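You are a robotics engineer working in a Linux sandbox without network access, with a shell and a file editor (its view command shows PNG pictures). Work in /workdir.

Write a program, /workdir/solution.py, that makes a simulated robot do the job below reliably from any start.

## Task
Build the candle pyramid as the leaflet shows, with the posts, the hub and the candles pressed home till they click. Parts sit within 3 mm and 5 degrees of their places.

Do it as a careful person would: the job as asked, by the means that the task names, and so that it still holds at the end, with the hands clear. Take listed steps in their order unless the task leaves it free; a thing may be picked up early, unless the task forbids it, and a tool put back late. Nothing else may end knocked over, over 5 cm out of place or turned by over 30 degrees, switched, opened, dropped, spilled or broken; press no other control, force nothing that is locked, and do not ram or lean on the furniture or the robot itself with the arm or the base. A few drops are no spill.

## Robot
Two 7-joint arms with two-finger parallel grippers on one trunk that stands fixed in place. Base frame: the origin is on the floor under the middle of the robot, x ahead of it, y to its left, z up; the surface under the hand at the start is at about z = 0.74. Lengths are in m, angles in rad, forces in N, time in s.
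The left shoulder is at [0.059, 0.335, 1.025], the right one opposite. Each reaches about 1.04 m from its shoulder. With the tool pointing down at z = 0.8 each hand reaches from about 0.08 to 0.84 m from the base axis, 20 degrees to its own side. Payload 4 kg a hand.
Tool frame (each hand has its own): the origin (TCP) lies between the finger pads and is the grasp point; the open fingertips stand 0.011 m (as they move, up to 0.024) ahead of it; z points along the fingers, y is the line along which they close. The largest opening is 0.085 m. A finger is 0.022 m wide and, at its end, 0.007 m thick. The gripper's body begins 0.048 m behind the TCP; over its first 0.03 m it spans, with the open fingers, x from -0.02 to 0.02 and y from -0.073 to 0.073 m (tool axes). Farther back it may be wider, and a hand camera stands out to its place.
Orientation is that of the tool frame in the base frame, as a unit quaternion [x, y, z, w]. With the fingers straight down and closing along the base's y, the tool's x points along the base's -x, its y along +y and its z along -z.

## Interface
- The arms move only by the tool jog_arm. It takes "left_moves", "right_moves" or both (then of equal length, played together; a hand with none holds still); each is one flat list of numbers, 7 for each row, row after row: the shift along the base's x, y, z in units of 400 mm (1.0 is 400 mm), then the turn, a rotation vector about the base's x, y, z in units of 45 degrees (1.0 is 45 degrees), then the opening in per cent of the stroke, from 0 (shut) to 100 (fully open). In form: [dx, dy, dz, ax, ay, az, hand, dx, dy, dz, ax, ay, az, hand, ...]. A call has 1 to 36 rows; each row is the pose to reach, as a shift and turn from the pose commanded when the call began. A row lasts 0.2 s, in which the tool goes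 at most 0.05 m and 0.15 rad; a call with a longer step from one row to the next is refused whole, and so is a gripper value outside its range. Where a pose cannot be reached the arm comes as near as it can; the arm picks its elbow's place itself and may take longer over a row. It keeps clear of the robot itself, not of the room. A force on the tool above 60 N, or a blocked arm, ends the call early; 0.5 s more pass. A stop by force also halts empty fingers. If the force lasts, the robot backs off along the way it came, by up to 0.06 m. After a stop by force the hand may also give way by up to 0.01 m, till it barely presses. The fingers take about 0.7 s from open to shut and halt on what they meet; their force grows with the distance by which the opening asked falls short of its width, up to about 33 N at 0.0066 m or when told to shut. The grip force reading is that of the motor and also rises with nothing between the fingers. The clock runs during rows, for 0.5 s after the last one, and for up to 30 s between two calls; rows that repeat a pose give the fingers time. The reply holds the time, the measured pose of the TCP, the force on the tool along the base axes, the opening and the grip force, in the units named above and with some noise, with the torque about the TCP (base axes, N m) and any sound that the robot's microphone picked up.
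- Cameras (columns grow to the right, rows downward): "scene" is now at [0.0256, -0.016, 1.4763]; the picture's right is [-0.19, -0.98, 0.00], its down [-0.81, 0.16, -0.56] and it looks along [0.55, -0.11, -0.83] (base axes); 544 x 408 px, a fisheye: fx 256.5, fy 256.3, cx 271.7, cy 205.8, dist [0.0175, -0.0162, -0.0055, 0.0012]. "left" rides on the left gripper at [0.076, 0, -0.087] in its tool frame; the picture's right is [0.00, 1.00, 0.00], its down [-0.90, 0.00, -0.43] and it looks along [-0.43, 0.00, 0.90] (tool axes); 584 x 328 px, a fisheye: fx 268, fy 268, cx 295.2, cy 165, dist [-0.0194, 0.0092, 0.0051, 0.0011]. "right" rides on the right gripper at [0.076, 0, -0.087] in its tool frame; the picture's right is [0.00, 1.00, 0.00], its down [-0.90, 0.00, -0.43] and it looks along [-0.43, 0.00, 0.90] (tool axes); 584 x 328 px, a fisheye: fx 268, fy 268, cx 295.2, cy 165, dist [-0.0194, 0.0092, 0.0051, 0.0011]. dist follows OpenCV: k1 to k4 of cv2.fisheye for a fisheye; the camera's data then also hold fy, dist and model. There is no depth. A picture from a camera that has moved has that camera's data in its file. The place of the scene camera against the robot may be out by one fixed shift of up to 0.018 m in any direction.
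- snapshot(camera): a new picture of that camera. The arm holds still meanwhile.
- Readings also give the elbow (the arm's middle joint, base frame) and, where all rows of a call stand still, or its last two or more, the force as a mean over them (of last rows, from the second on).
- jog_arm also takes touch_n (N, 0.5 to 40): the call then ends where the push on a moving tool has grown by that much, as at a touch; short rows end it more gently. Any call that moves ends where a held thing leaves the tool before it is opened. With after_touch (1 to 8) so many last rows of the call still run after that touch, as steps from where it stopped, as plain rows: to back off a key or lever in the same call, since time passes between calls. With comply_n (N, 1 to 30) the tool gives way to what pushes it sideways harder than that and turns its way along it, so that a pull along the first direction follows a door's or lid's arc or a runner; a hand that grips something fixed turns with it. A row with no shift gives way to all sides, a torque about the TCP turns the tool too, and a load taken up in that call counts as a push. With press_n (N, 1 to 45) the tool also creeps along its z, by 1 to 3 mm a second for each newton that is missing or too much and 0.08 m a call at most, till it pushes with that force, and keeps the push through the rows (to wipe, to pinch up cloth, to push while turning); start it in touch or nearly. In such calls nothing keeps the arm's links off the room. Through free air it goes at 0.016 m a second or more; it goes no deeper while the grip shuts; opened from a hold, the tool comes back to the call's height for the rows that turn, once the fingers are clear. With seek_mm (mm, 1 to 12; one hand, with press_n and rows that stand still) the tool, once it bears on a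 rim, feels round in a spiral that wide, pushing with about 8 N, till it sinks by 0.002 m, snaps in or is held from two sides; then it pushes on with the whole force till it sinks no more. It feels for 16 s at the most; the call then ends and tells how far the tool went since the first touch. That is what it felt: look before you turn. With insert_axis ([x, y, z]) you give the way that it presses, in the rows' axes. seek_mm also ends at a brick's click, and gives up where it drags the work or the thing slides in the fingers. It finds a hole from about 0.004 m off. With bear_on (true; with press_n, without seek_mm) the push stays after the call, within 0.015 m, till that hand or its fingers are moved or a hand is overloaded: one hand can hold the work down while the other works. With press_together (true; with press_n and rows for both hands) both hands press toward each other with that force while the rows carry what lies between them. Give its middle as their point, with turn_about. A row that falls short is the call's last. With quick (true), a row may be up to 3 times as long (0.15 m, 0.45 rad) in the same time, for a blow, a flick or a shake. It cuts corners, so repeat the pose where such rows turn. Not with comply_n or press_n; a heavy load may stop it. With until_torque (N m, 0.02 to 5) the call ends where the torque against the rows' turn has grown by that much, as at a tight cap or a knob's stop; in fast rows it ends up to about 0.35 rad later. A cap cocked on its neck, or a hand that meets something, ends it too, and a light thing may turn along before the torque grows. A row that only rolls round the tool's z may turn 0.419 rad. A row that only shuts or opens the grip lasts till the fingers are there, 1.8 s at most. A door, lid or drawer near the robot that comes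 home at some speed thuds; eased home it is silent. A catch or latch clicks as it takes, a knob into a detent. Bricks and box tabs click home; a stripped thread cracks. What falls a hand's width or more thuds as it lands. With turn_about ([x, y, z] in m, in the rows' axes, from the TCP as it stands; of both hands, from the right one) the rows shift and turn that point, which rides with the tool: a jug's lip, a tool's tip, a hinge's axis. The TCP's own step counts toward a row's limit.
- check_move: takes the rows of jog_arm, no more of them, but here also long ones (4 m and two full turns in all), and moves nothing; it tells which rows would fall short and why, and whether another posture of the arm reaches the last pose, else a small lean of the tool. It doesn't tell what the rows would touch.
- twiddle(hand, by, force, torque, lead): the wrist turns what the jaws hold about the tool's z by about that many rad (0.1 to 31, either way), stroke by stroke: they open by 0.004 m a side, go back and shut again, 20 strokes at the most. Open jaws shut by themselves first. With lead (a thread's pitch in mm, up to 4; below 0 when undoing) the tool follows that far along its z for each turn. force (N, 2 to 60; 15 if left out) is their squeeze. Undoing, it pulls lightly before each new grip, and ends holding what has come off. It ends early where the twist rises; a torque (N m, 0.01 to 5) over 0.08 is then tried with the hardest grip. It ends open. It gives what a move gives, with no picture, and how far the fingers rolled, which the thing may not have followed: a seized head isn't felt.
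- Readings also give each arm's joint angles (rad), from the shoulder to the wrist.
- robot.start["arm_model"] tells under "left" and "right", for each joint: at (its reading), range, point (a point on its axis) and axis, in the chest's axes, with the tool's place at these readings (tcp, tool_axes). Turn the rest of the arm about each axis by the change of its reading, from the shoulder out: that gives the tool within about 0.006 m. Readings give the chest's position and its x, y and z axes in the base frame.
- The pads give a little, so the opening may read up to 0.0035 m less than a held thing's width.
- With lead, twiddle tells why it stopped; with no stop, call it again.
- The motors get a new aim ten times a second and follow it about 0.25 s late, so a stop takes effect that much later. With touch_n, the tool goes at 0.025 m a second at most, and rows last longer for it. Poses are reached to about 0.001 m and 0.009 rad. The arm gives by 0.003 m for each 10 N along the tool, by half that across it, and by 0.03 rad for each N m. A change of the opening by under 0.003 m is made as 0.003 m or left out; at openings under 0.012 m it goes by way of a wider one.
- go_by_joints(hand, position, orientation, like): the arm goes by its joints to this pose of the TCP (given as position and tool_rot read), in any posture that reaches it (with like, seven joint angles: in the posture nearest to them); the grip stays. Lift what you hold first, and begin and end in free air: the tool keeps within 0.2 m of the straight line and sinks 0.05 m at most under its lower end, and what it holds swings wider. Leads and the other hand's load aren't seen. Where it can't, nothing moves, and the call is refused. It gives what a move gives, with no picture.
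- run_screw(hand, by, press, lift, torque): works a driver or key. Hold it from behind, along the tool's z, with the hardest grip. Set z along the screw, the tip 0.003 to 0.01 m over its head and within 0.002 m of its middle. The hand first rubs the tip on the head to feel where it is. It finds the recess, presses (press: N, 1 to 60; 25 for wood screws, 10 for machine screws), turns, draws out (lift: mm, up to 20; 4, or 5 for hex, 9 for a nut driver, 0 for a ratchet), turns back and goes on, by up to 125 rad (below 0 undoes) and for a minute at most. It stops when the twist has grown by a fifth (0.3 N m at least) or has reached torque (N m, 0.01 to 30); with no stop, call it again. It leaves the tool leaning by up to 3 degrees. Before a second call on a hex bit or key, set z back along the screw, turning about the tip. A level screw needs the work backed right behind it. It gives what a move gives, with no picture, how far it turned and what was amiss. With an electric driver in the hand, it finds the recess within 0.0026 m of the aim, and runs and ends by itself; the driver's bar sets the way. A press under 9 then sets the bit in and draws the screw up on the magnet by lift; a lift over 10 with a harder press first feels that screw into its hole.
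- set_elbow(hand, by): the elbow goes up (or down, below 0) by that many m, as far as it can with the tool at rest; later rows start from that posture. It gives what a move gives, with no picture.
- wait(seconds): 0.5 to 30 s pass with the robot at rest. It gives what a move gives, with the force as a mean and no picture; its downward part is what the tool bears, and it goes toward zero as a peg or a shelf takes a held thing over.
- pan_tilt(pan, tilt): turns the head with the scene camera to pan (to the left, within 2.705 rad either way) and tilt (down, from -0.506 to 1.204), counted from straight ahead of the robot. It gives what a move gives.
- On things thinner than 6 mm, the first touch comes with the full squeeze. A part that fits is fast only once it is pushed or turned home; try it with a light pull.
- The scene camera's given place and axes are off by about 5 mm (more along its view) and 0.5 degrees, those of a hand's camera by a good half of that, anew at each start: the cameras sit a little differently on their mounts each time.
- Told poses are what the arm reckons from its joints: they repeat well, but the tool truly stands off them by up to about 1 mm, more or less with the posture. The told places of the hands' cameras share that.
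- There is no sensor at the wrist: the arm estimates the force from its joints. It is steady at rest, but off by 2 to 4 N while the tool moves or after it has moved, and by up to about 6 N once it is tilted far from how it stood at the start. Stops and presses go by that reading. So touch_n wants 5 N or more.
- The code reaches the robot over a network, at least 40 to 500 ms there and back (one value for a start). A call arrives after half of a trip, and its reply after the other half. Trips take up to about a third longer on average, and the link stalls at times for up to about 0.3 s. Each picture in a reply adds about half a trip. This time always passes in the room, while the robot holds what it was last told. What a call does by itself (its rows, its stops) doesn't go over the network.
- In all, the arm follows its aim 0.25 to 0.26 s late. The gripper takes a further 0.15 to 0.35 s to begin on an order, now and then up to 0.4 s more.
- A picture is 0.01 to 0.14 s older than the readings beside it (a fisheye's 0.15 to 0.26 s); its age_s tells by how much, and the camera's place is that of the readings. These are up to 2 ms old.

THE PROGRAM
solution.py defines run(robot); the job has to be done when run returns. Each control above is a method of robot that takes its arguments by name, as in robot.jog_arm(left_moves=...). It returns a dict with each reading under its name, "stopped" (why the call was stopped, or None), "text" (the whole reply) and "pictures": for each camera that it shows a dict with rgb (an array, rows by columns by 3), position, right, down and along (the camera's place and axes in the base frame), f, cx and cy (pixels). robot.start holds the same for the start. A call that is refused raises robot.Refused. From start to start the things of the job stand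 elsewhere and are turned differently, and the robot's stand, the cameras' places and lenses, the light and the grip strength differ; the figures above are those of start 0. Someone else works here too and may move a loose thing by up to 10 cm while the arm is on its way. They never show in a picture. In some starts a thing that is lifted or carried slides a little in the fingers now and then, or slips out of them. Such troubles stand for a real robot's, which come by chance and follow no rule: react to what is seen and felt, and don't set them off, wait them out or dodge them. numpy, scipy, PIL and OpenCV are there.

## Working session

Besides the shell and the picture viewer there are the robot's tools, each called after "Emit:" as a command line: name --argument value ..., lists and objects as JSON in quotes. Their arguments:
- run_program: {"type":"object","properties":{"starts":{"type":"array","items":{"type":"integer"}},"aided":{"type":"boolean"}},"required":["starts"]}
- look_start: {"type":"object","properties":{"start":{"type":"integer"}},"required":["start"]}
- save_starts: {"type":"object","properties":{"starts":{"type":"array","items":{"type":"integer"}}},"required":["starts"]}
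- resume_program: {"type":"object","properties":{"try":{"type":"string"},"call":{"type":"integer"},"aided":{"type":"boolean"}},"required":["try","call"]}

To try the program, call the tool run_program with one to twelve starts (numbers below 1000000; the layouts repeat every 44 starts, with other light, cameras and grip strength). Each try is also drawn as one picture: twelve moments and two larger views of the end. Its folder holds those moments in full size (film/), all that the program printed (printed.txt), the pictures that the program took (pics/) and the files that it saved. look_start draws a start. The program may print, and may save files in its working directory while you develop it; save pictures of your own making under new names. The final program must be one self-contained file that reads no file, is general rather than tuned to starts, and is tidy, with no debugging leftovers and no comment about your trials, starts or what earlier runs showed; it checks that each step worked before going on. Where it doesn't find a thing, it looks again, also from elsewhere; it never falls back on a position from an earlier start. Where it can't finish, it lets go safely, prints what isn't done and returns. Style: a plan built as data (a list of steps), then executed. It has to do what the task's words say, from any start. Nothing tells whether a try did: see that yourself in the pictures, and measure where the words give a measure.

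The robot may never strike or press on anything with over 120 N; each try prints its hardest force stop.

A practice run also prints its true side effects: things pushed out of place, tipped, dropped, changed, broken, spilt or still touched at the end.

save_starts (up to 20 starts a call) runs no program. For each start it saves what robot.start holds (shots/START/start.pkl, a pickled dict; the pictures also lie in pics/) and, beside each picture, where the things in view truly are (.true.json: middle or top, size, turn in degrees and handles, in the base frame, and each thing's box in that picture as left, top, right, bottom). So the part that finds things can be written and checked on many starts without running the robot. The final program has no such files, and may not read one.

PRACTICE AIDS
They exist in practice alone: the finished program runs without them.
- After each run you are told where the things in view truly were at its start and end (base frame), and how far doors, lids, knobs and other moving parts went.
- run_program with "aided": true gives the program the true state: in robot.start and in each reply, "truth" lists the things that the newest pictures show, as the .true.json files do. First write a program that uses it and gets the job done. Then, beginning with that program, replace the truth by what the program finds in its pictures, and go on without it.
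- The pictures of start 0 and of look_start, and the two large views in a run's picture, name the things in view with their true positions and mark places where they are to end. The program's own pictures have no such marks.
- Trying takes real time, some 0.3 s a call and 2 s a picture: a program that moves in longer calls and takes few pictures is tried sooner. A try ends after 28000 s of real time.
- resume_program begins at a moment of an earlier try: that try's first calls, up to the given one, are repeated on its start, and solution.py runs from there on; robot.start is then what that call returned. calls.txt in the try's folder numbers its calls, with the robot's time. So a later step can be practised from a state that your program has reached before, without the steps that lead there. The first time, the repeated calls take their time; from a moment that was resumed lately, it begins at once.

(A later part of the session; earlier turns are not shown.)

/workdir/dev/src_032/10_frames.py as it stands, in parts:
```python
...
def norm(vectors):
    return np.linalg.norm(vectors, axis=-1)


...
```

Emit:
run_program --starts '[1008,982,983,988,999,970,975,979,992,995,1004,1011]'

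```text
start 1008: the program ran to its end; ended at 2596 s after 968 calls; force stops 0; side effects: none; picture: runs/032_start1008/film.png
truly, at the start (base frame, m): pyramid base middle [0.649, -0.135, 0.759], turned -90.0 degrees; stage spindle middle [0.765, 0.337, 0.841], turned 5.0 degrees; snowman middle [0.497, 0.043, 0.771], turned 156.0 degrees; fir tree middle [0.506, 0.219, 0.77], turned 62.0 degrees; fir tree middle [0.43, -0.13, 0.77], turned -86.0 degrees; cross beam middle [0.493, -0.103, 0.746], turned -79.0 degrees; wooden vane middle [0.553, -0.302, 0.747], turned 82.0 degrees; wooden vane middle [0.523, -0.39, 0.764], turned 0.0 degrees; wooden vane middle [0.504, -0.523, 0.747], turned 23.0 degrees; wooden vane middle [0.662, -0.34, 0.764], turned -1.0 degrees; wooden vane middle [0.775, -0.463, 0.747], turned -96.0 degrees; wooden vane middle [0.697, -0.502, 0.747], turned 85.0 degrees; turned post middle [0.74, 0.213, 0.827], turned -89.0 degrees; turned post middle [0.741, 0.158, 0.827], turned -89.0 degrees; vane hub middle [0.607, 0.064, 0.758], turned -71.0 degrees; red candle middle [0.619, 0.286, 0.781], turned -92.0 degrees
truly, at the end (base frame, m): pyramid base middle [0.648, -0.136, 0.759], turned -91.0 degrees; stage spindle middle [0.647, -0.136, 0.849], turned -119.0 degrees; snowman middle [0.648, -0.168, 0.805], turned 93.0 degrees; fir tree middle [0.674, -0.119, 0.804], turned 168.0 degrees; fir tree middle [0.62, -0.121, 0.804], turned 21.0 degrees; cross beam middle [0.647, -0.135, 0.905], turned 89.0 degrees; wooden vane middle [0.584, -0.104, 0.956], turned 152.0 degrees; wooden vane middle [0.587, -0.173, 0.956], turned -148.0 degrees; wooden vane middle [0.648, -0.206, 0.956], turned -88.0 degrees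; wooden vane middle [0.643, -0.067, 0.957], turned 92.0 degrees; wooden vane middle [0.707, -0.169, 0.957], turned -28.0 degrees; wooden vane middle [0.704, -0.099, 0.957], turned 32.0 degrees; turned post middle [0.649, -0.068, 0.834], turned -105.0 degrees; turned post middle [0.647, -0.204, 0.834], turned -15.0 degrees; vane hub middle [0.646, -0.136, 0.956], turned -28.0 degrees; red candle middle [0.586, -0.089, 0.803], turned 21.0 degrees
All parts are in place; 7 clicks were heard.

start 982: the program ran to its end; ended at 2442 s after 925 calls; force stops 0; side effects: none; picture: runs/032_start982/film.png
truly, at the start (base frame, m): pyramid base middle [0.673, -0.099, 0.759], turned 2.0 degrees; stage spindle middle [0.77, 0.103, 0.845], turned -84.0 degrees; snowman middle [0.527, 0.364, 0.771], turned 35.0 degrees; fir tree middle [0.484, -0.201, 0.77], turned 24.0 degrees; fir tree middle [0.578, 0.095, 0.77], turned 170.0 degrees; cross beam middle [0.52, -0.036, 0.746], turned -76.0 degrees; wooden vane middle [0.562, -0.275, 0.764], turned -2.0 degrees; wooden vane middle [0.56, -0.335, 0.764], turned -2.0 degrees; wooden vane middle [0.61, -0.445, 0.747], turned 77.0 degrees; wooden vane middle [0.806, -0.326, 0.747], turned 106.0 degrees; wooden vane middle [0.672, -0.491, 0.747], turned -100.0 degrees; wooden vane middle [0.836, -0.45, 0.747], turned 80.0 degrees; turned post middle [0.755, 0.258, 0.827], turned -84.0 degrees; turned post middle [0.76, 0.203, 0.827], turned -84.0 degrees; vane hub middle [0.575, 0.227, 0.758], turned 152.0 degrees; red candle middle [0.667, 0.31, 0.781], turned -87.0 degrees
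truly, at the end (base frame, m): pyramid base middle [0.672, -0.099, 0.759], turned 3.0 degrees; stage spindle middle [0.672, -0.098, 0.849], turned 176.0 degrees; snowman middle [0.644, -0.112, 0.805], turned -147.0 degrees; fir tree middle [0.674, -0.068, 0.804], turned 64.0 degrees; fir tree middle [0.697, -0.116, 0.804], turned 0.0 degrees; cross beam middle [0.673, -0.099, 0.905], turned 3.0 degrees; wooden vane middle [0.648, -0.163, 0.957], turned -110.0 degrees; wooden vane middle [0.74, -0.087, 0.957], turned 10.0 degrees; wooden vane middle [0.603, -0.11, 0.956], turned -170.0 degrees; wooden vane middle [0.695, -0.033, 0.956], turned 70.0 degrees; wooden vane middle [0.627, -0.045, 0.956], turned 130.0 degrees; wooden vane middle [0.716, -0.152, 0.957], turned -50.0 degrees; turned post middle [0.604, -0.102, 0.834], turned -25.0 degrees; turned post middle [0.74, -0.095, 0.834], turned 169.0 degrees; vane hub middle [0.672, -0.098, 0.956], turned -110.0 degrees; red candle middle [0.623, -0.038, 0.803], turned -77.0 degrees
Mishap: the fingers missed the beam
All parts are in place; 7 clicks were heard.

start 983: the program ran to its end; ended at 2940 s after 977 calls; force stops 0; side effects: none; picture: runs/032_start983/film.png
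truly, at the start (base frame, m): pyramid base middle [0.7, 0.02, 0.759], turned -5.0 degrees; stage spindle middle [0.948, 0.249, 0.841], turned -53.0 degrees; snowman middle [0.539, -0.105, 0.771], turned 103.0 degrees; fir tree middle [0.508, 0.407, 0.77], turned 32.0 degrees; fir tree middle [0.526, 0.335, 0.77], turned -21.0 degrees; cross beam middle [0.501, 0.095, 0.746], turned -92.0 degrees; wooden vane middle [0.587, -0.323, 0.752], turned 111.0 degrees; wooden vane middle [0.476, -0.256, 0.747], turned -96.0 degrees; wooden vane middle [0.544, -0.449, 0.747], turned -113.0 degrees; wooden vane middle [0.791, -0.14, 0.747], turned -26.0 degrees; wooden vane middle [0.809, -0.322, 0.747], turned -104.0 degrees; wooden vane middle [0.69, -0.326, 0.76], turned 27.0 degrees; turned post middle [0.718, 0.404, 0.827], turned -85.0 degrees; turned post middle [0.722, 0.349, 0.827], turned -85.0 degrees; vane hub middle [0.606, 0.182, 0.758], turned 0.0 degrees; red candle middle [0.584, 0.4, 0.781], turned -91.0 degrees
truly, at the end (base frame, m): pyramid base middle [0.701, 0.02, 0.759], turned -5.0 degrees; stage spindle middle [0.7, 0.021, 0.849], turned -50.0 degrees; snowman middle [0.696, 0.05, 0.805], turned 99.0 degrees; fir tree middle [0.677, 0.001, 0.804], turned 118.0 degrees; fir tree middle [0.729, 0.01, 0.804], turned 108.0 degrees; cross beam middle [0.7, 0.021, 0.905], turned -5.0 degrees; wooden vane middle [0.767, 0.035, 0.957], turned 11.0 degrees; wooden vane middle [0.631, 0.009, 0.956], turned -169.0 degrees; wooden vane middle [0.722, 0.088, 0.956], turned 71.0 degrees; wooden vane middle [0.744, -0.03, 0.958], turned -49.0 degrees; wooden vane middle [0.676, -0.043, 0.957], turned -109.0 degrees; wooden vane middle [0.653, 0.075, 0.955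], turned 131.0 degrees; turned post middle [0.633, 0.026, 0.834], turned -20.0 degrees; turned post middle [0.769, 0.014, 0.834], turned 130.0 degrees; vane hub middle [0.699, 0.022, 0.956], turned -49.0 degrees; red candle middle [0.741, -0.047, 0.803], turned -90.0 degrees
All parts are in place; 7 clicks were heard.

start 988: the program ran to its end; ended at 2723 s after 873 calls; force stops 0; side effects: none; picture: runs/032_start988/film.png
truly, at the start (base frame, m): pyramid base middle [0.686, -0.015, 0.759], turned -96.0 degrees; stage spindle middle [0.721, 0.185, 0.841], turned -9.0 degrees; snowman middle [0.487, 0.154, 0.771], turned 159.0 degrees; fir tree middle [0.755, 0.378, 0.77], turned 91.0 degrees; fir tree middle [0.469, 0.254, 0.77], turned 83.0 degrees; cross beam middle [0.505, 0.011, 0.746], turned -73.0 degrees; wooden vane middle [0.518, -0.136, 0.753], turned 101.0 degrees; wooden vane middle [0.49, -0.431, 0.747], turned -112.0 degrees; wooden vane middle [0.515, -0.265, 0.764], turned -3.0 degrees; wooden vane middle [0.796, -0.2, 0.747], turned 28.0 degrees; wooden vane middle [0.583, -0.421, 0.747], turned -154.0 degrees; wooden vane middle [0.752, -0.316, 0.747], turned 174.0 degrees; turned post middle [0.685, 0.375, 0.827], turned -92.0 degrees; turned post middle [0.683, 0.32, 0.827], turned -92.0 degrees; vane hub middle [0.585, 0.18, 0.758], turned -90.0 degrees; red candle middle [0.56, 0.392, 0.781], turned -80.0 degrees
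truly, at the end (base frame, m): pyramid base middle [0.687, -0.016, 0.759], turned -93.0 degrees; stage spindle middle [0.687, -0.015, 0.849], turned 151.0 degrees; snowman middle [0.656, -0.016, 0.805], turned -34.0 degrees; fir tree middle [0.703, 0.012, 0.804], turned 18.0 degrees; fir tree middle [0.704, -0.042, 0.804], turned -96.0 degrees; cross beam middle [0.687, -0.015, 0.905], turned -93.0 degrees; wooden vane middle [0.637, 0.034, 0.956], turned 136.0 degrees; wooden vane middle [0.754, 0.004, 0.956], turned 16.0 degrees; wooden vane middle [0.67, -0.081, 0.957], turned -104.0 degrees; wooden vane middle [0.62, -0.033, 0.956], turned -164.0 degrees; wooden vane middle [0.737, -0.063, 0.957], turned -44.0 degrees; wooden vane middle [0.704, 0.053, 0.956], turned 76.0 degrees; turned post middle [0.691, 0.052, 0.834], turned -94.0 degrees; turned post middle [0.684, -0.083, 0.834], turned -17.0 degrees; vane hub middle [0.687, -0.014, 0.956], turned 76.0 degrees; red candle middle [0.622, -0.058, 0.803], turned 57.0 degrees
All parts are in place; 7 clicks were heard.

start 999: the program ran to its end; ended at 2630 s after 934 calls; force stops 0; side effects: none; picture: runs/032_start999/film.png
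truly, at the start (base frame, m): pyramid base middle [0.54, -0.094, 0.759], turned -90.0 degrees; stage spindle middle [0.603, 0.092, 0.845], turned -83.0 degrees; snowman middle [0.722, 0.082, 0.771], turned -115.0 degrees; fir tree middle [0.425, 0.064, 0.77], turned -168.0 degrees; fir tree middle [0.586, 0.32, 0.77], turned -88.0 degrees; cross beam middle [0.367, -0.09, 0.746], turned -91.0 degrees; wooden vane middle [0.362, -0.245, 0.747], turned 175.0 degrees; wooden vane middle [0.423, -0.345, 0.764], turned 0.0 degrees; wooden vane middle [0.427, -0.535, 0.747], turned -144.0 degrees; wooden vane middle [0.569, -0.285, 0.764], turned -5.0 degrees; wooden vane middle [0.609, -0.495, 0.747], turned -101.0 degrees; wooden vane middle [0.634, -0.377, 0.747], turned 40.0 degrees; turned post middle [0.583, 0.246, 0.827], turned -83.0 degrees; turned post middle [0.59, 0.192, 0.827], turned -83.0 degrees; vane hub middle [0.35, 0.242, 0.758], turned -36.0 degrees; red candle middle [0.478, 0.333, 0.781], turned -90.0 degrees
truly, at the end (base frame, m): pyramid base middle [0.541, -0.094, 0.759], turned -90.0 degrees; stage spindle middle [0.54, -0.095, 0.849], turned -162.0 degrees; snowman middle [0.52, -0.117, 0.805], turned -128.0 degrees; fir tree middle [0.57, -0.1, 0.804], turned -8.0 degrees; fir tree middle [0.531, -0.065, 0.804], turned -57.0 degrees; cross beam middle [0.54, -0.095, 0.905], turned -90.0 degrees; wooden vane middle [0.568, -0.033, 0.957], turned 65.0 degrees; wooden vane middle [0.469, -0.102, 0.956], turned -175.0 degrees; wooden vane middle [0.499, -0.039, 0.957], turned 124.0 degrees; wooden vane middle [0.509, -0.159, 0.956], turned -115.0 degrees; wooden vane middle [0.578, -0.153, 0.956], turned -55.0 degrees; wooden vane middle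 [0.608, -0.09, 0.957], turned 5.0 degrees; turned post middle [0.54, -0.026, 0.834], turned -57.0 degrees; turned post middle [0.541, -0.162, 0.834], turned 45.0 degrees; vane hub middle [0.538, -0.096, 0.956], turned -175.0 degrees; red candle middle [0.604, -0.14, 0.803], turned 12.0 degrees
Mishap: the left hand did not get there (stopped in row 7 (left hand): the held thing left the tool; the commanded pose is now the measured one)
All parts are in place; 7 clicks were heard.

start 970: the program ran to its end; ended at 2416 s after 843 calls; force stops 0; side effects: none; picture: runs/032_start970/film.png
truly, at the start (base frame, m): pyramid base middle [0.61, -0.04, 0.759], turned -90.0 degrees; stage spindle middle [0.631, 0.157, 0.845], turned -98.0 degrees; snowman middle [0.748, 0.134, 0.771], turned 12.0 degrees; fir tree middle [0.775, 0.388, 0.77], turned -89.0 degrees; fir tree middle [0.415, 0.401, 0.77], turned -72.0 degrees; cross beam middle [0.428, -0.045, 0.746], turned -101.0 degrees; wooden vane middle [0.504, -0.243, 0.747], turned 87.0 degrees; wooden vane middle [0.45, -0.47, 0.747], turned -91.0 degrees; wooden vane middle [0.473, -0.35, 0.764], turned 0.0 degrees; wooden vane middle [0.684, -0.18, 0.747], turned 161.0 degrees; wooden vane middle [0.706, -0.289, 0.747], turned -29.0 degrees; wooden vane middle [0.651, -0.432, 0.747], turned -11.0 degrees; turned post middle [0.653, 0.31, 0.827], turned -98.0 degrees; turned post middle [0.645, 0.256, 0.827], turned -98.0 degrees; vane hub middle [0.473, 0.128, 0.758], turned 78.0 degrees; red candle middle [0.539, 0.373, 0.781], turned -91.0 degrees
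truly, at the end (base frame, m): pyramid base middle [0.61, -0.041, 0.759], turned -89.0 degrees; stage spindle middle [0.61, -0.041, 0.849], turned 66.0 degrees; snowman middle [0.607, -0.01, 0.806], turned -102.0 degrees; fir tree middle [0.584, -0.06, 0.804], turned 9.0 degrees; fir tree middle [0.639, -0.054, 0.804], turned -80.0 degrees; cross beam middle [0.61, -0.042, 0.905], turned 91.0 degrees; wooden vane middle [0.554, -0.081, 0.957], turned -146.0 degrees; wooden vane middle [0.673, -0.072, 0.956], turned -26.0 degrees; wooden vane middle [0.668, -0.003, 0.956], turned 34.0 degrees; wooden vane middle [0.616, -0.111, 0.956], turned -86.0 degrees; wooden vane middle [0.605, 0.027, 0.957], turned 94.0 degrees; wooden vane middle [0.548, -0.012, 0.957], turned 154.0 degrees; turned post middle [0.608, 0.027, 0.834], turned 151.0 degrees; turned post middle [0.612, -0.109, 0.834], turned -74.0 degrees; vane hub middle [0.611, -0.042, 0.956], turned -26.0 degrees; red candle middle [0.548, -0.089, 0.803], turned 21.0 degrees
Mishap: the fingers missed the vane
All parts are in place; 7 clicks were heard.

start 975: the program ran to its end; ended at 1824 s after 738 calls; force stops 0; side effects: none; picture: runs/032_start975/film.png
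truly, at the start (base frame, m): pyramid base middle [0.517, -0.131, 0.759], turned -92.0 degrees; stage spindle middle [0.603, 0.076, 0.841], turned 170.0 degrees; snowman middle [0.357, -0.191, 0.771], turned -105.0 degrees; fir tree middle [0.379, 0.282, 0.77], turned 116.0 degrees; fir tree middle [0.514, 0.373, 0.77], turned -162.0 degrees; cross beam middle [0.302, -0.07, 0.746], turned -87.0 degrees; wooden vane middle [0.344, -0.256, 0.747], turned 156.0 degrees; wooden vane middle [0.388, -0.403, 0.764], turned -7.0 degrees; wooden vane middle [0.61, -0.483, 0.747], turned 21.0 degrees; wooden vane middle [0.59, -0.303, 0.747], turned -75.0 degrees; wooden vane middle [0.534, -0.399, 0.764], turned 3.0 degrees; wooden vane middle [0.406, -0.573, 0.747], turned -171.0 degrees; turned post middle [0.544, 0.223, 0.827], turned -87.0 degrees; turned post middle [0.546, 0.168, 0.827], turned -87.0 degrees; vane hub middle [0.34, 0.134, 0.758], turned 49.0 degrees; red candle middle [0.444, 0.267, 0.781], turned -82.0 degrees
truly, at the end (base frame, m): pyramid base middle [0.517, -0.131, 0.759], turned -92.0 degrees; stage spindle middle [0.517, -0.131, 0.849], turned 172.0 degrees; snowman middle [0.521, -0.101, 0.805], turned -112.0 degrees; fir tree middle [0.542, -0.15, 0.804], turned -117.0 degrees; fir tree middle [0.489, -0.143, 0.804], turned 42.0 degrees; cross beam middle [0.518, -0.13, 0.905], turned -92.0 degrees; wooden vane middle [0.449, -0.14, 0.957], turned -172.0 degrees; wooden vane middle [0.587, -0.122, 0.956], turned 8.0 degrees; wooden vane middle [0.476, -0.076, 0.956], turned 128.0 degrees; wooden vane middle [0.56, -0.186, 0.956], turned -52.0 degrees; wooden vane middle [0.544, -0.067, 0.956], turned 68.0 degrees; wooden vane middle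 [0.492, -0.195, 0.957], turned -112.0 degrees; turned post middle [0.519, -0.063, 0.834], turned -61.0 degrees; turned post middle [0.515, -0.199, 0.834], turned 43.0 degrees; vane hub middle [0.518, -0.131, 0.956], turned 68.0 degrees; red candle middle [0.455, -0.083, 0.803], turned 45.0 degrees
All parts are in place; 7 clicks were heard.

start 979: the program ran to its end; ended at 2532 s after 921 calls; force stops 0; side effects: none; picture: runs/032_start979/film.png
truly, at the start (base frame, m): pyramid base middle [0.645, 0.012, 0.759], turned -89.0 degrees; stage spindle middle [0.417, 0.31, 0.841], turned 86.0 degrees; snowman middle [0.625, 0.298, 0.771], turned 147.0 degrees; fir tree middle [0.432, 0.416, 0.77], turned -158.0 degrees; fir tree middle [0.438, 0.203, 0.77], turned 37.0 degrees; cross beam middle [0.461, -0.011, 0.746], turned -101.0 degrees; wooden vane middle [0.466, -0.167, 0.764], turned -3.0 degrees; wooden vane middle [0.499, -0.268, 0.747], turned -103.0 degrees; wooden vane middle [0.536, -0.452, 0.747], turned 21.0 degrees; wooden vane middle [0.662, -0.141, 0.751], turned -50.0 degrees; wooden vane middle [0.569, -0.367, 0.747], turned -23.0 degrees; wooden vane middle [0.803, -0.27, 0.747], turned -64.0 degrees; turned post middle [0.699, 0.397, 0.827], turned -87.0 degrees; turned post middle [0.702, 0.342, 0.827], turned -87.0 degrees; vane hub middle [0.572, 0.215, 0.758], turned -88.0 degrees; red candle middle [0.51, 0.434, 0.781], turned -87.0 degrees
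truly, at the end (base frame, m): pyramid base middle [0.646, 0.01, 0.759], turned -88.0 degrees; stage spindle middle [0.645, 0.01, 0.849], turned -80.0 degrees; snowman middle [0.666, -0.014, 0.805], turned 175.0 degrees; fir tree middle [0.656, 0.04, 0.804], turned 154.0 degrees; fir tree middle [0.614, 0.005, 0.804], turned -88.0 degrees; cross beam middle [0.646, 0.01, 0.905], turned -88.0 degrees; wooden vane middle [0.576, 0.014, 0.956], turned 175.0 degrees; wooden vane middle [0.714, 0.003, 0.957], turned -4.0 degrees; wooden vane middle [0.606, -0.049, 0.956], turned -125.0 degrees; wooden vane middle [0.674, -0.054, 0.956], turned -65.0 degrees; wooden vane middle [0.684, 0.065, 0.957], turned 55.0 degrees; wooden vane middle [0.615, 0.071, 0.957], turned 115.0 degrees; turned post middle [0.648, -0.058, 0.834], turned -150.0 degrees; turned post middle [0.644, 0.078, 0.834], turned 120.0 degrees; vane hub middle [0.645, 0.008, 0.956], turned 55.0 degrees; red candle middle [0.708, 0.058, 0.803], turned -67.0 degrees
All parts are in place; 7 clicks were heard.

start 992: the program ran to its end; ended at 2071 s after 771 calls; force stops 0; side effects: none; picture: runs/032_start992/film.png
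truly, at the start (base frame, m): pyramid base middle [0.578, -0.099, 0.759], turned -26.0 degrees; stage spindle middle [0.622, 0.165, 0.845], turned -80.0 degrees; snowman middle [0.382, -0.055, 0.771], turned 30.0 degrees; fir tree middle [0.406, 0.179, 0.77], turned 28.0 degrees; fir tree middle [0.379, 0.25, 0.77], turned -98.0 degrees; cross beam middle [0.437, 0.114, 0.746], turned -5.0 degrees; wooden vane middle [0.372, -0.136, 0.747], turned 97.0 degrees; wooden vane middle [0.394, -0.321, 0.764], turned -1.0 degrees; wooden vane middle [0.393, -0.381, 0.764], turned -1.0 degrees; wooden vane middle [0.672, -0.374, 0.747], turned -133.0 degrees; wooden vane middle [0.535, -0.485, 0.747], turned -164.0 degrees; wooden vane middle [0.548, -0.369, 0.753], turned 92.0 degrees; turned post middle [0.594, 0.318, 0.827], turned -80.0 degrees; turned post middle [0.604, 0.264, 0.827], turned -80.0 degrees; vane hub middle [0.384, 0.351, 0.758], turned 165.0 degrees; red candle middle [0.488, 0.325, 0.781], turned -90.0 degrees
truly, at the end (base frame, m): pyramid base middle [0.578, -0.099, 0.759], turned -26.0 degrees; stage spindle middle [0.577, -0.1, 0.849], turned -66.0 degrees; snowman middle [0.55, -0.112, 0.805], turned -170.0 degrees; fir tree middle [0.603, -0.117, 0.804], turned 129.0 degrees; fir tree middle [0.581, -0.069, 0.804], turned 62.0 degrees; cross beam middle [0.577, -0.1, 0.905], turned -26.0 degrees; wooden vane middle [0.536, -0.157, 0.956], turned -125.0 degrees; wooden vane middle [0.616, -0.044, 0.957], turned 55.0 degrees; wooden vane middle [0.507, -0.094, 0.956], turned 175.0 degrees; wooden vane middle [0.605, -0.164, 0.956], turned -65.0 degrees; wooden vane middle [0.547, -0.038, 0.957], turned 115.0 degrees; wooden vane middle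 [0.645, -0.107, 0.957], turned -5.0 degrees; turned post middle [0.517, -0.07, 0.834], turned -55.0 degrees; turned post middle [0.64, -0.129, 0.834], turned -56.0 degrees; vane hub middle [0.576, -0.101, 0.956], turned 175.0 degrees; red candle middle [0.593, -0.176, 0.803], turned -35.0 degrees
All parts are in place; 7 clicks were heard.

start 995: the program ran to its end; ended at 2894 s after 1013 calls; force stops 0; side effects: none; picture: runs/032_start995/film.png
truly, at the start (base frame, m): pyramid base middle [0.734, -0.008, 0.759], turned -103.0 degrees; stage spindle middle [0.784, 0.232, 0.845], turned -78.0 degrees; snowman middle [0.523, -0.112, 0.771], turned -141.0 degrees; fir tree middle [0.53, 0.393, 0.77], turned -28.0 degrees; fir tree middle [0.514, 0.134, 0.77], turned -156.0 degrees; cross beam middle [0.559, 0.012, 0.746], turned -72.0 degrees; wooden vane middle [0.485, -0.24, 0.747], turned -100.0 degrees; wooden vane middle [0.63, -0.423, 0.747], turned -77.0 degrees; wooden vane middle [0.606, -0.265, 0.747], turned -106.0 degrees; wooden vane middle [0.717, -0.175, 0.764], turned 5.0 degrees; wooden vane middle [0.722, -0.235, 0.764], turned 5.0 degrees; wooden vane middle [0.784, -0.355, 0.747], turned 82.0 degrees; turned post middle [0.751, 0.383, 0.827], turned -78.0 degrees; turned post middle [0.763, 0.33, 0.827], turned -78.0 degrees; vane hub middle [0.637, 0.178, 0.758], turned -85.0 degrees; red candle middle [0.639, 0.405, 0.781], turned -81.0 degrees
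truly, at the end (base frame, m): pyramid base middle [0.738, -0.008, 0.759], turned -103.0 degrees; stage spindle middle [0.739, -0.007, 0.849], turned -173.0 degrees; snowman middle [0.767, -0.02, 0.805], turned 134.0 degrees; fir tree middle [0.735, 0.024, 0.804], turned 53.0 degrees; fir tree middle [0.713, -0.026, 0.805], turned -121.0 degrees; cross beam middle [0.738, -0.007, 0.905], turned -103.0 degrees; wooden vane middle [0.671, -0.003, 0.957], turned 178.0 degrees; wooden vane middle [0.777, 0.053, 0.956], turned 58.0 degrees; wooden vane middle [0.81, -0.009, 0.955], turned -2.0 degrees; wooden vane middle [0.772, -0.067, 0.957], turned -62.0 degrees; wooden vane middle [0.703, -0.064, 0.958], turned -122.0 degrees; wooden vane middle [0.708, 0.056, 0.956], turned 118.0 degrees; turned post middle [0.753, 0.059, 0.834], turned -88.0 degrees; turned post middle [0.723, -0.074, 0.834], turned -133.0 degrees; vane hub middle [0.74, -0.006, 0.956], turned 58.0 degrees; red candle middle [0.686, 0.051, 0.803], turned 21.0 degrees
Mishap: the left hand did not get there (out of reach)
All parts are in place; 7 clicks were heard.

start 1004: the program ran to its end; ended at 2050 s after 782 calls; force stops 0; side effects: none; picture: runs/032_start1004/film.png
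truly, at the start (base frame, m): pyramid base middle [0.56, 0.06, 0.759], turned -90.0 degrees; stage spindle middle [0.634, 0.264, 0.841], turned -36.0 degrees; snowman middle [0.354, 0.195, 0.771], turned 134.0 degrees; fir tree middle [0.5, 0.532, 0.77], turned -167.0 degrees; fir tree middle [0.454, 0.213, 0.77], turned 93.0 degrees; cross beam middle [0.416, 0.051, 0.746], turned -84.0 degrees; wooden vane middle [0.325, -0.199, 0.751], turned 71.0 degrees; wooden vane middle [0.612, -0.13, 0.747], turned -86.0 degrees; wooden vane middle [0.396, -0.314, 0.748], turned 143.0 degrees; wooden vane middle [0.482, -0.093, 0.747], turned -139.0 degrees; wooden vane middle [0.53, -0.361, 0.747], turned -61.0 degrees; wooden vane middle [0.691, -0.28, 0.747], turned -142.0 degrees; turned post middle [0.577, 0.438, 0.827], turned -84.0 degrees; turned post middle [0.582, 0.383, 0.827], turned -84.0 degrees; vane hub middle [0.379, 0.268, 0.758], turned -4.0 degrees; red candle middle [0.48, 0.433, 0.781], turned -89.0 degrees
truly, at the end (base frame, m): pyramid base middle [0.56, 0.06, 0.759], turned -90.0 degrees; stage spindle middle [0.56, 0.059, 0.849], turned -91.0 degrees; snowman middle [0.576, 0.033, 0.805], turned 73.0 degrees; fir tree middle [0.53, 0.06, 0.804], turned -33.0 degrees; fir tree middle [0.576, 0.086, 0.804], turned -178.0 degrees; cross beam middle [0.56, 0.059, 0.905], turned -90.0 degrees; wooden vane middle [0.56, 0.127, 0.957], turned 90.0 degrees; wooden vane middle [0.56, -0.012, 0.956], turned -90.0 degrees; wooden vane middle [0.62, 0.092, 0.957], turned 30.0 degrees; wooden vane middle [0.62, 0.023, 0.956], turned -30.0 degrees; wooden vane middle [0.5, 0.023, 0.956], turned -150.0 degrees; wooden vane middle [0.5, 0.093, 0.957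], turned 150.0 degrees; turned post middle [0.561, 0.128, 0.834], turned 149.0 degrees; turned post middle [0.56, -0.008, 0.834], turned -150.0 degrees; vane hub middle [0.56, 0.058, 0.956], turned -150.0 degrees; red candle middle [0.497, 0.014, 0.803], turned 7.0 degrees
All parts are in place; 7 clicks were heard.

start 1011: the program ran to its end; ended at 2848 s after 969 calls; force stops 0; side effects: none; picture: runs/032_start1011/film.png
truly, at the start (base frame, m): pyramid base middle [0.693, -0.01, 0.759], turned -97.0 degrees; stage spindle middle [0.727, 0.183, 0.841], turned 47.0 degrees; snowman middle [0.692, 0.479, 0.771], turned 142.0 degrees; fir tree middle [0.522, 0.161, 0.77], turned 37.0 degrees; fir tree middle [0.577, 0.19, 0.77], turned 49.0 degrees; cross beam middle [0.524, 0.031, 0.746], turned -80.0 degrees; wooden vane middle [0.472, -0.129, 0.747], turned 19.0 degrees; wooden vane middle [0.523, -0.24, 0.764], turned 0.0 degrees; wooden vane middle [0.465, -0.407, 0.747], turned -86.0 degrees; wooden vane middle [0.773, -0.248, 0.747], turned -71.0 degrees; wooden vane middle [0.818, -0.366, 0.747], turned -4.0 degrees; wooden vane middle [0.635, -0.398, 0.747], turned 16.0 degrees; turned post middle [0.674, 0.352, 0.827], turned -87.0 degrees; turned post middle [0.677, 0.297, 0.827], turned -87.0 degrees; vane hub middle [0.487, 0.359, 0.758], turned 79.0 degrees; red candle middle [0.59, 0.401, 0.781], turned -90.0 degrees
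truly, at the end (base frame, m): pyramid base middle [0.696, -0.01, 0.759], turned -96.0 degrees; stage spindle middle [0.697, -0.011, 0.849], turned -11.0 degrees; snowman middle [0.69, -0.041, 0.805], turned -96.0 degrees; fir tree middle [0.672, 0.01, 0.805], turned -94.0 degrees; fir tree middle [0.726, 0.0, 0.804], turned -158.0 degrees; cross beam middle [0.697, -0.011, 0.905], turned -96.0 degrees; wooden vane middle [0.745, 0.038, 0.957], turned 47.0 degrees; wooden vane middle [0.718, -0.079, 0.955], turned -73.0 degrees; wooden vane middle [0.651, -0.063, 0.956], turned -133.0 degrees; wooden vane middle [0.678, 0.054, 0.958], turned 107.0 degrees; wooden vane middle [0.766, -0.028, 0.956], turned -13.0 degrees; wooden vane middle [0.63, 0.003, 0.957], turned 167.0 degrees; turned post middle [0.703, 0.058, 0.834], turned -79.0 degrees; turned post middle [0.689, -0.078, 0.834], turned 10.0 degrees; vane hub middle [0.698, -0.013, 0.956], turned 167.0 degrees; red candle middle [0.638, 0.042, 0.803], turned 32.0 degrees
All parts are in place; 7 clicks were heard.
```

```bash
cd /workdir; md5sum solution.py dev/final_032.py runs/032_start1008/solution.py; cat dev/ends.py; ls runs/032_start1008/film; ls runs/032_start1008/pics | tail -8; for d in runs/032_*; do echo "== $d"; cat $d/printed.txt; done
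```

```text
575e38a98fdb4fbfd8069e903bc39f48  solution.py
575e38a98fdb4fbfd8069e903bc39f48  dev/final_032.py
575e38a98fdb4fbfd8069e903bc39f48  runs/032_start1008/solution.py
import sys,glob,cv2,numpy as np
rows=[]
for d in sys.argv[1:]:
    fs=sorted(glob.glob(d+'/pics/*.png'),key=lambda f:int(f.split('/')[-1].split('_')[0]))[-4:]
    ims=[cv2.imread(f)[20:270,170:420] for f in fs]
    r=np.hstack(ims); cv2.putText(r,d.split('start')[-1],(3,18),0,.6,(0,255,255),2); rows.append(r)
if len(rows)%2: rows.append(rows[0]*0)
n=len(rows)//2
cv2.imwrite('/workdir/v/a.png',np.hstack([np.vstack(rows[:n]),np.vstack(rows[n:])]))
00_0s.png
01_60s.png
02_140s.png
03_256s.png
04_413s.png
05_579s.png
06_899s.png
07_1177s.png
08_1456s.png
09_1808s.png
10_2118s.png
11_2596s.png
985_right.json
985_right.png
987_right.json
987_right.png
990_right.json
990_right.png
995_right.json
995_right.png
== runs/032_start1004
All parts are in place; 7 clicks were heard.
== runs/032_start1008
All parts are in place; 7 clicks were heard.
== runs/032_start1011
All parts are in place; 7 clicks were heard.
== runs/032_start970
Mishap: the fingers missed the vane
All parts are in place; 7 clicks were heard.
== runs/032_start975
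All parts are in place; 7 clicks were heard.
== runs/032_start979
All parts are in place; 7 clicks were heard.
== runs/032_start982
Mishap: the fingers missed the beam
All parts are in place; 7 clicks were heard.
== runs/032_start983
All parts are in place; 7 clicks were heard.
== runs/032_start988
All parts are in place; 7 clicks were heard.
== runs/032_start992
All parts are in place; 7 clicks were heard.
== runs/032_start995
Mishap: the left hand did not get there (out of reach)
All parts are in place; 7 clicks were heard.
== runs/032_start999
Mishap: the left hand did not get there (stopped in row 7 (left hand): the held thing left the tool; the commanded pose is now the measured one)
All parts are in place; 7 clicks were heard.
```

View /workdir/runs/032_start1008/film.png

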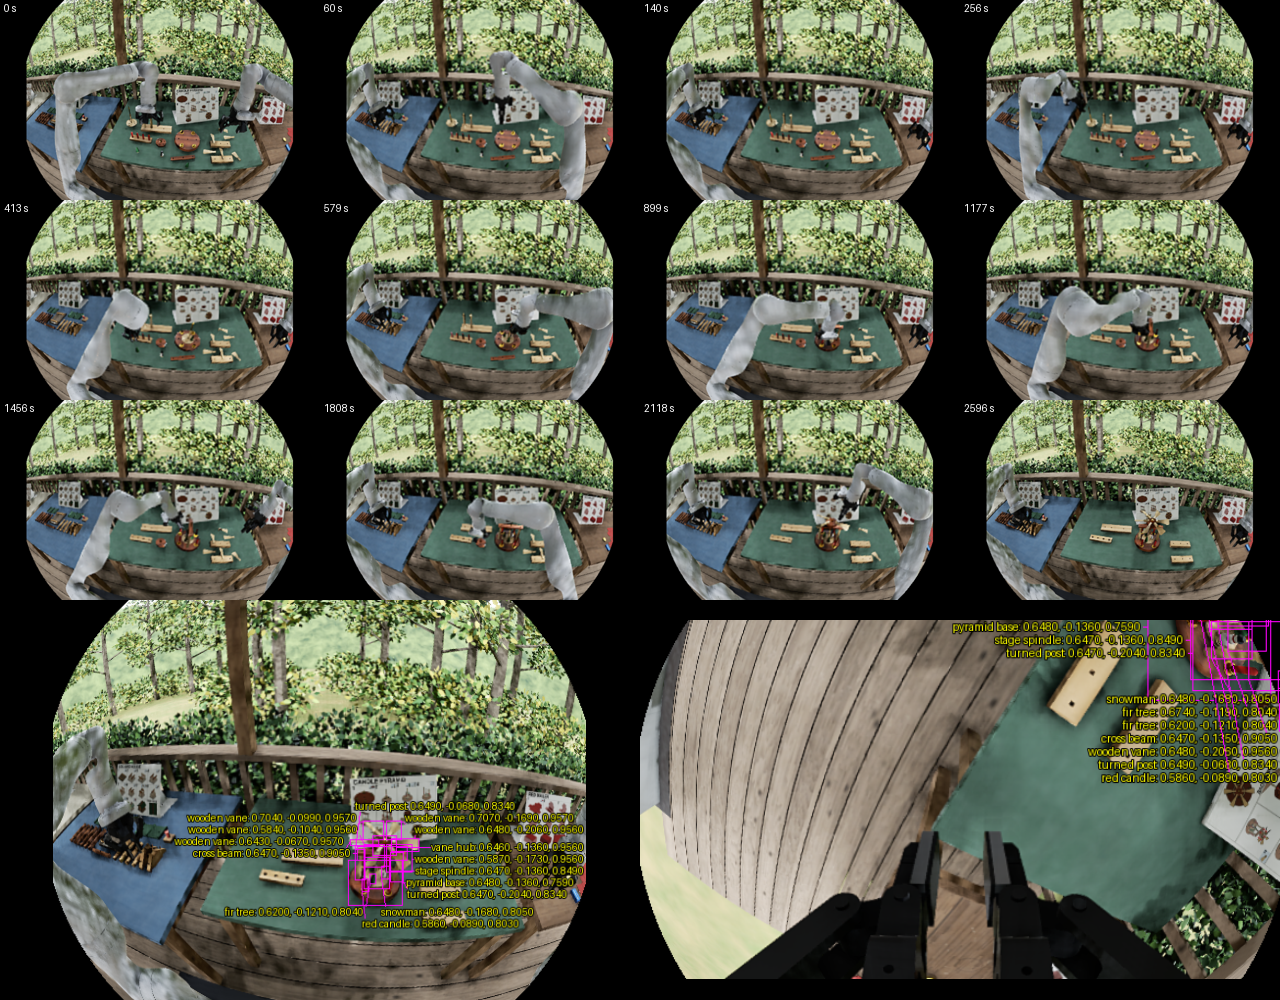

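```bash
cd /workdir/runs; python3 ../dev/ends.py 032_*; 
python3 - <<'E'
import numpy as np
# base, spindle, hub at the end (mm), from the run's report
D={1008:((648,-136),(647,-136),(646,-136)),982:((672,-99),(672,-98),(672,-98)),983:((701,20),(700,21),(699,22)),988:((687,-16),(687,-15),(687,-14)),999:((541,-94),(540,-95),(538,-96)),970:((610,-41),(610,-41),(611,-42)),975:((517,-131),(517,-131),(518,-131)),979:((646,10),(645,10),(645,8)),992:((578,-99),(577,-100),(576,-101)),995:((738,-8),(739,-7),(740,-6)),1004:((560,60),(560,59),(560,58)),1011:((696,-10),(697,-11),(698,-13))}
for k,(b,s,h) in D.items():
    b,s,h=map(np.array,(b,s,h)); axis=b+(s-b)*(956-748)/(849-748)
    print(k,'hub off base axis %.1f'%np.linalg.norm(h-b),'off spindle axis %.1f'%np.linalg.norm(h-axis))
E
```

```text
1008 hub off base axis 2.0 off spindle axis 0.1
982 hub off base axis 1.0 off spindle axis 1.1
983 hub off base axis 2.8 off spindle axis 0.1
988 hub off base axis 2.0 off spindle axis 0.1
999 hub off base axis 3.6 off spindle axis 0.9
970 hub off base axis 1.4 off spindle axis 1.4
975 hub off base axis 1.0 off spindle axis 1.0
979 hub off base axis 2.2 off spindle axis 2.3
992 hub off base axis 2.8 off spindle axis 0.1
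995 hub off base axis 2.8 off spindle axis 0.1
1004 hub off base axis 2.0 off spindle axis 0.1
1011 hub off base axis 3.6 off spindle axis 0.9
```

View /workdir/v/a.png

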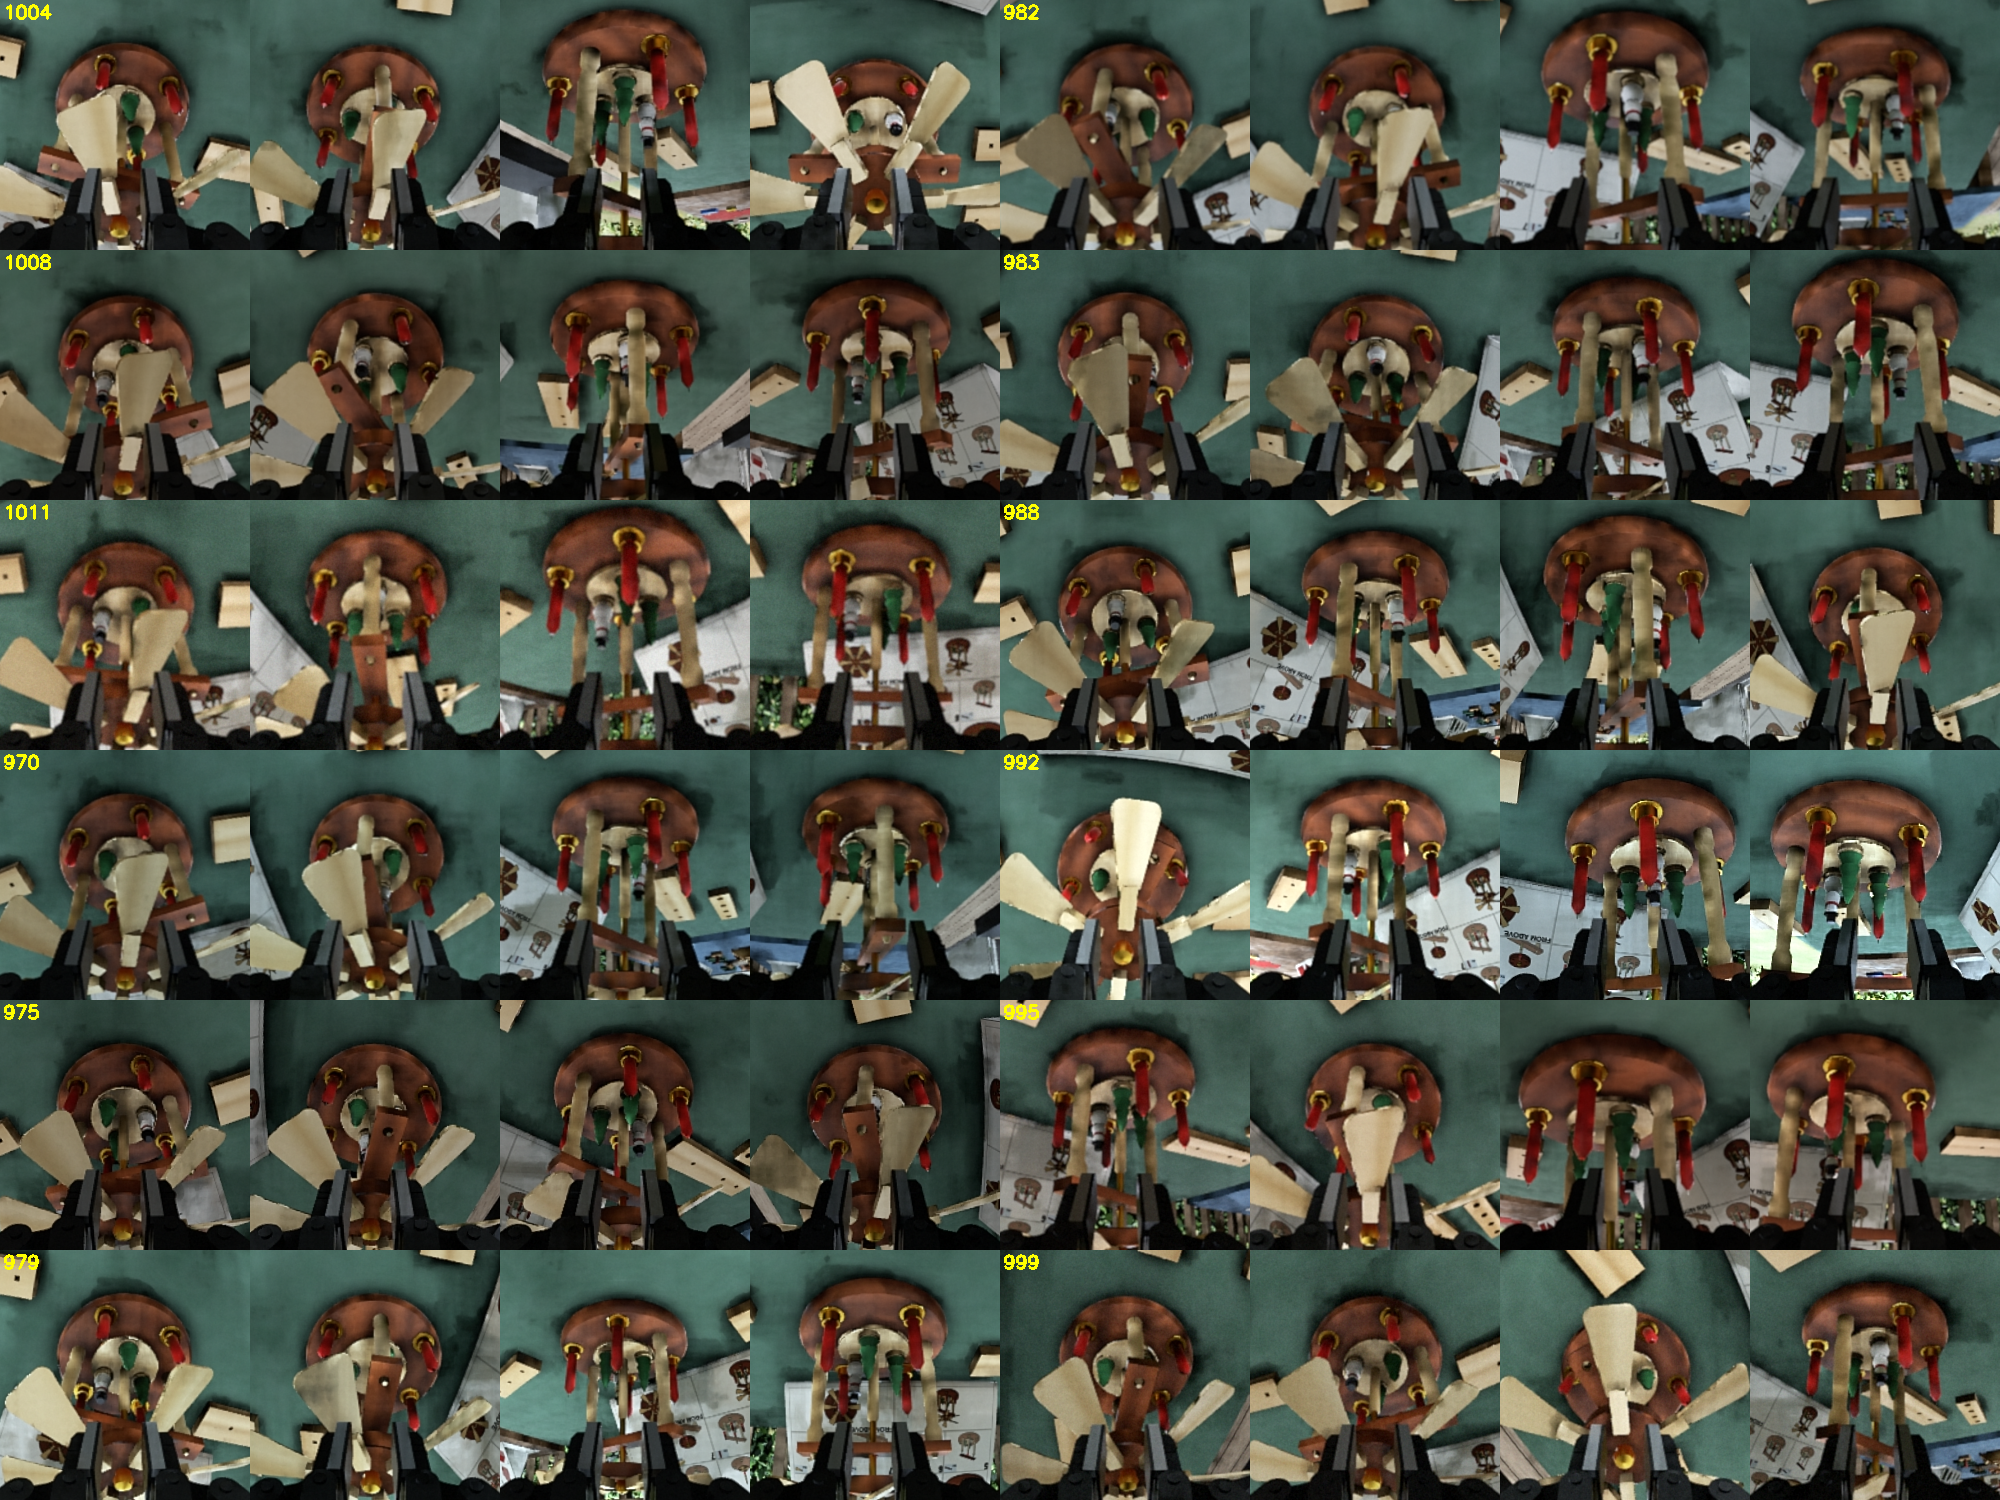

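View /workdir/runs/032_start999/film.png

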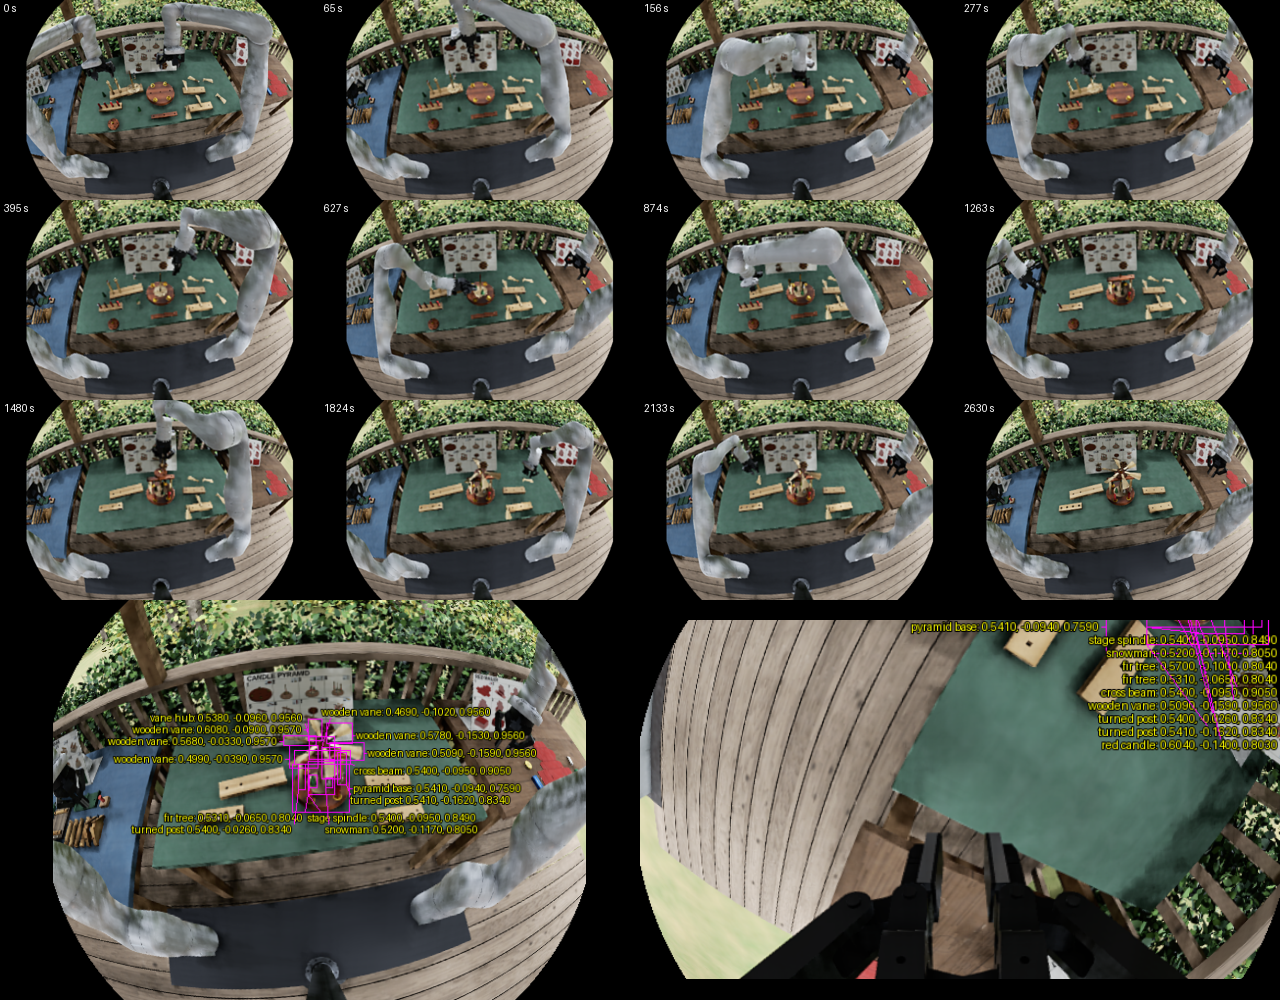

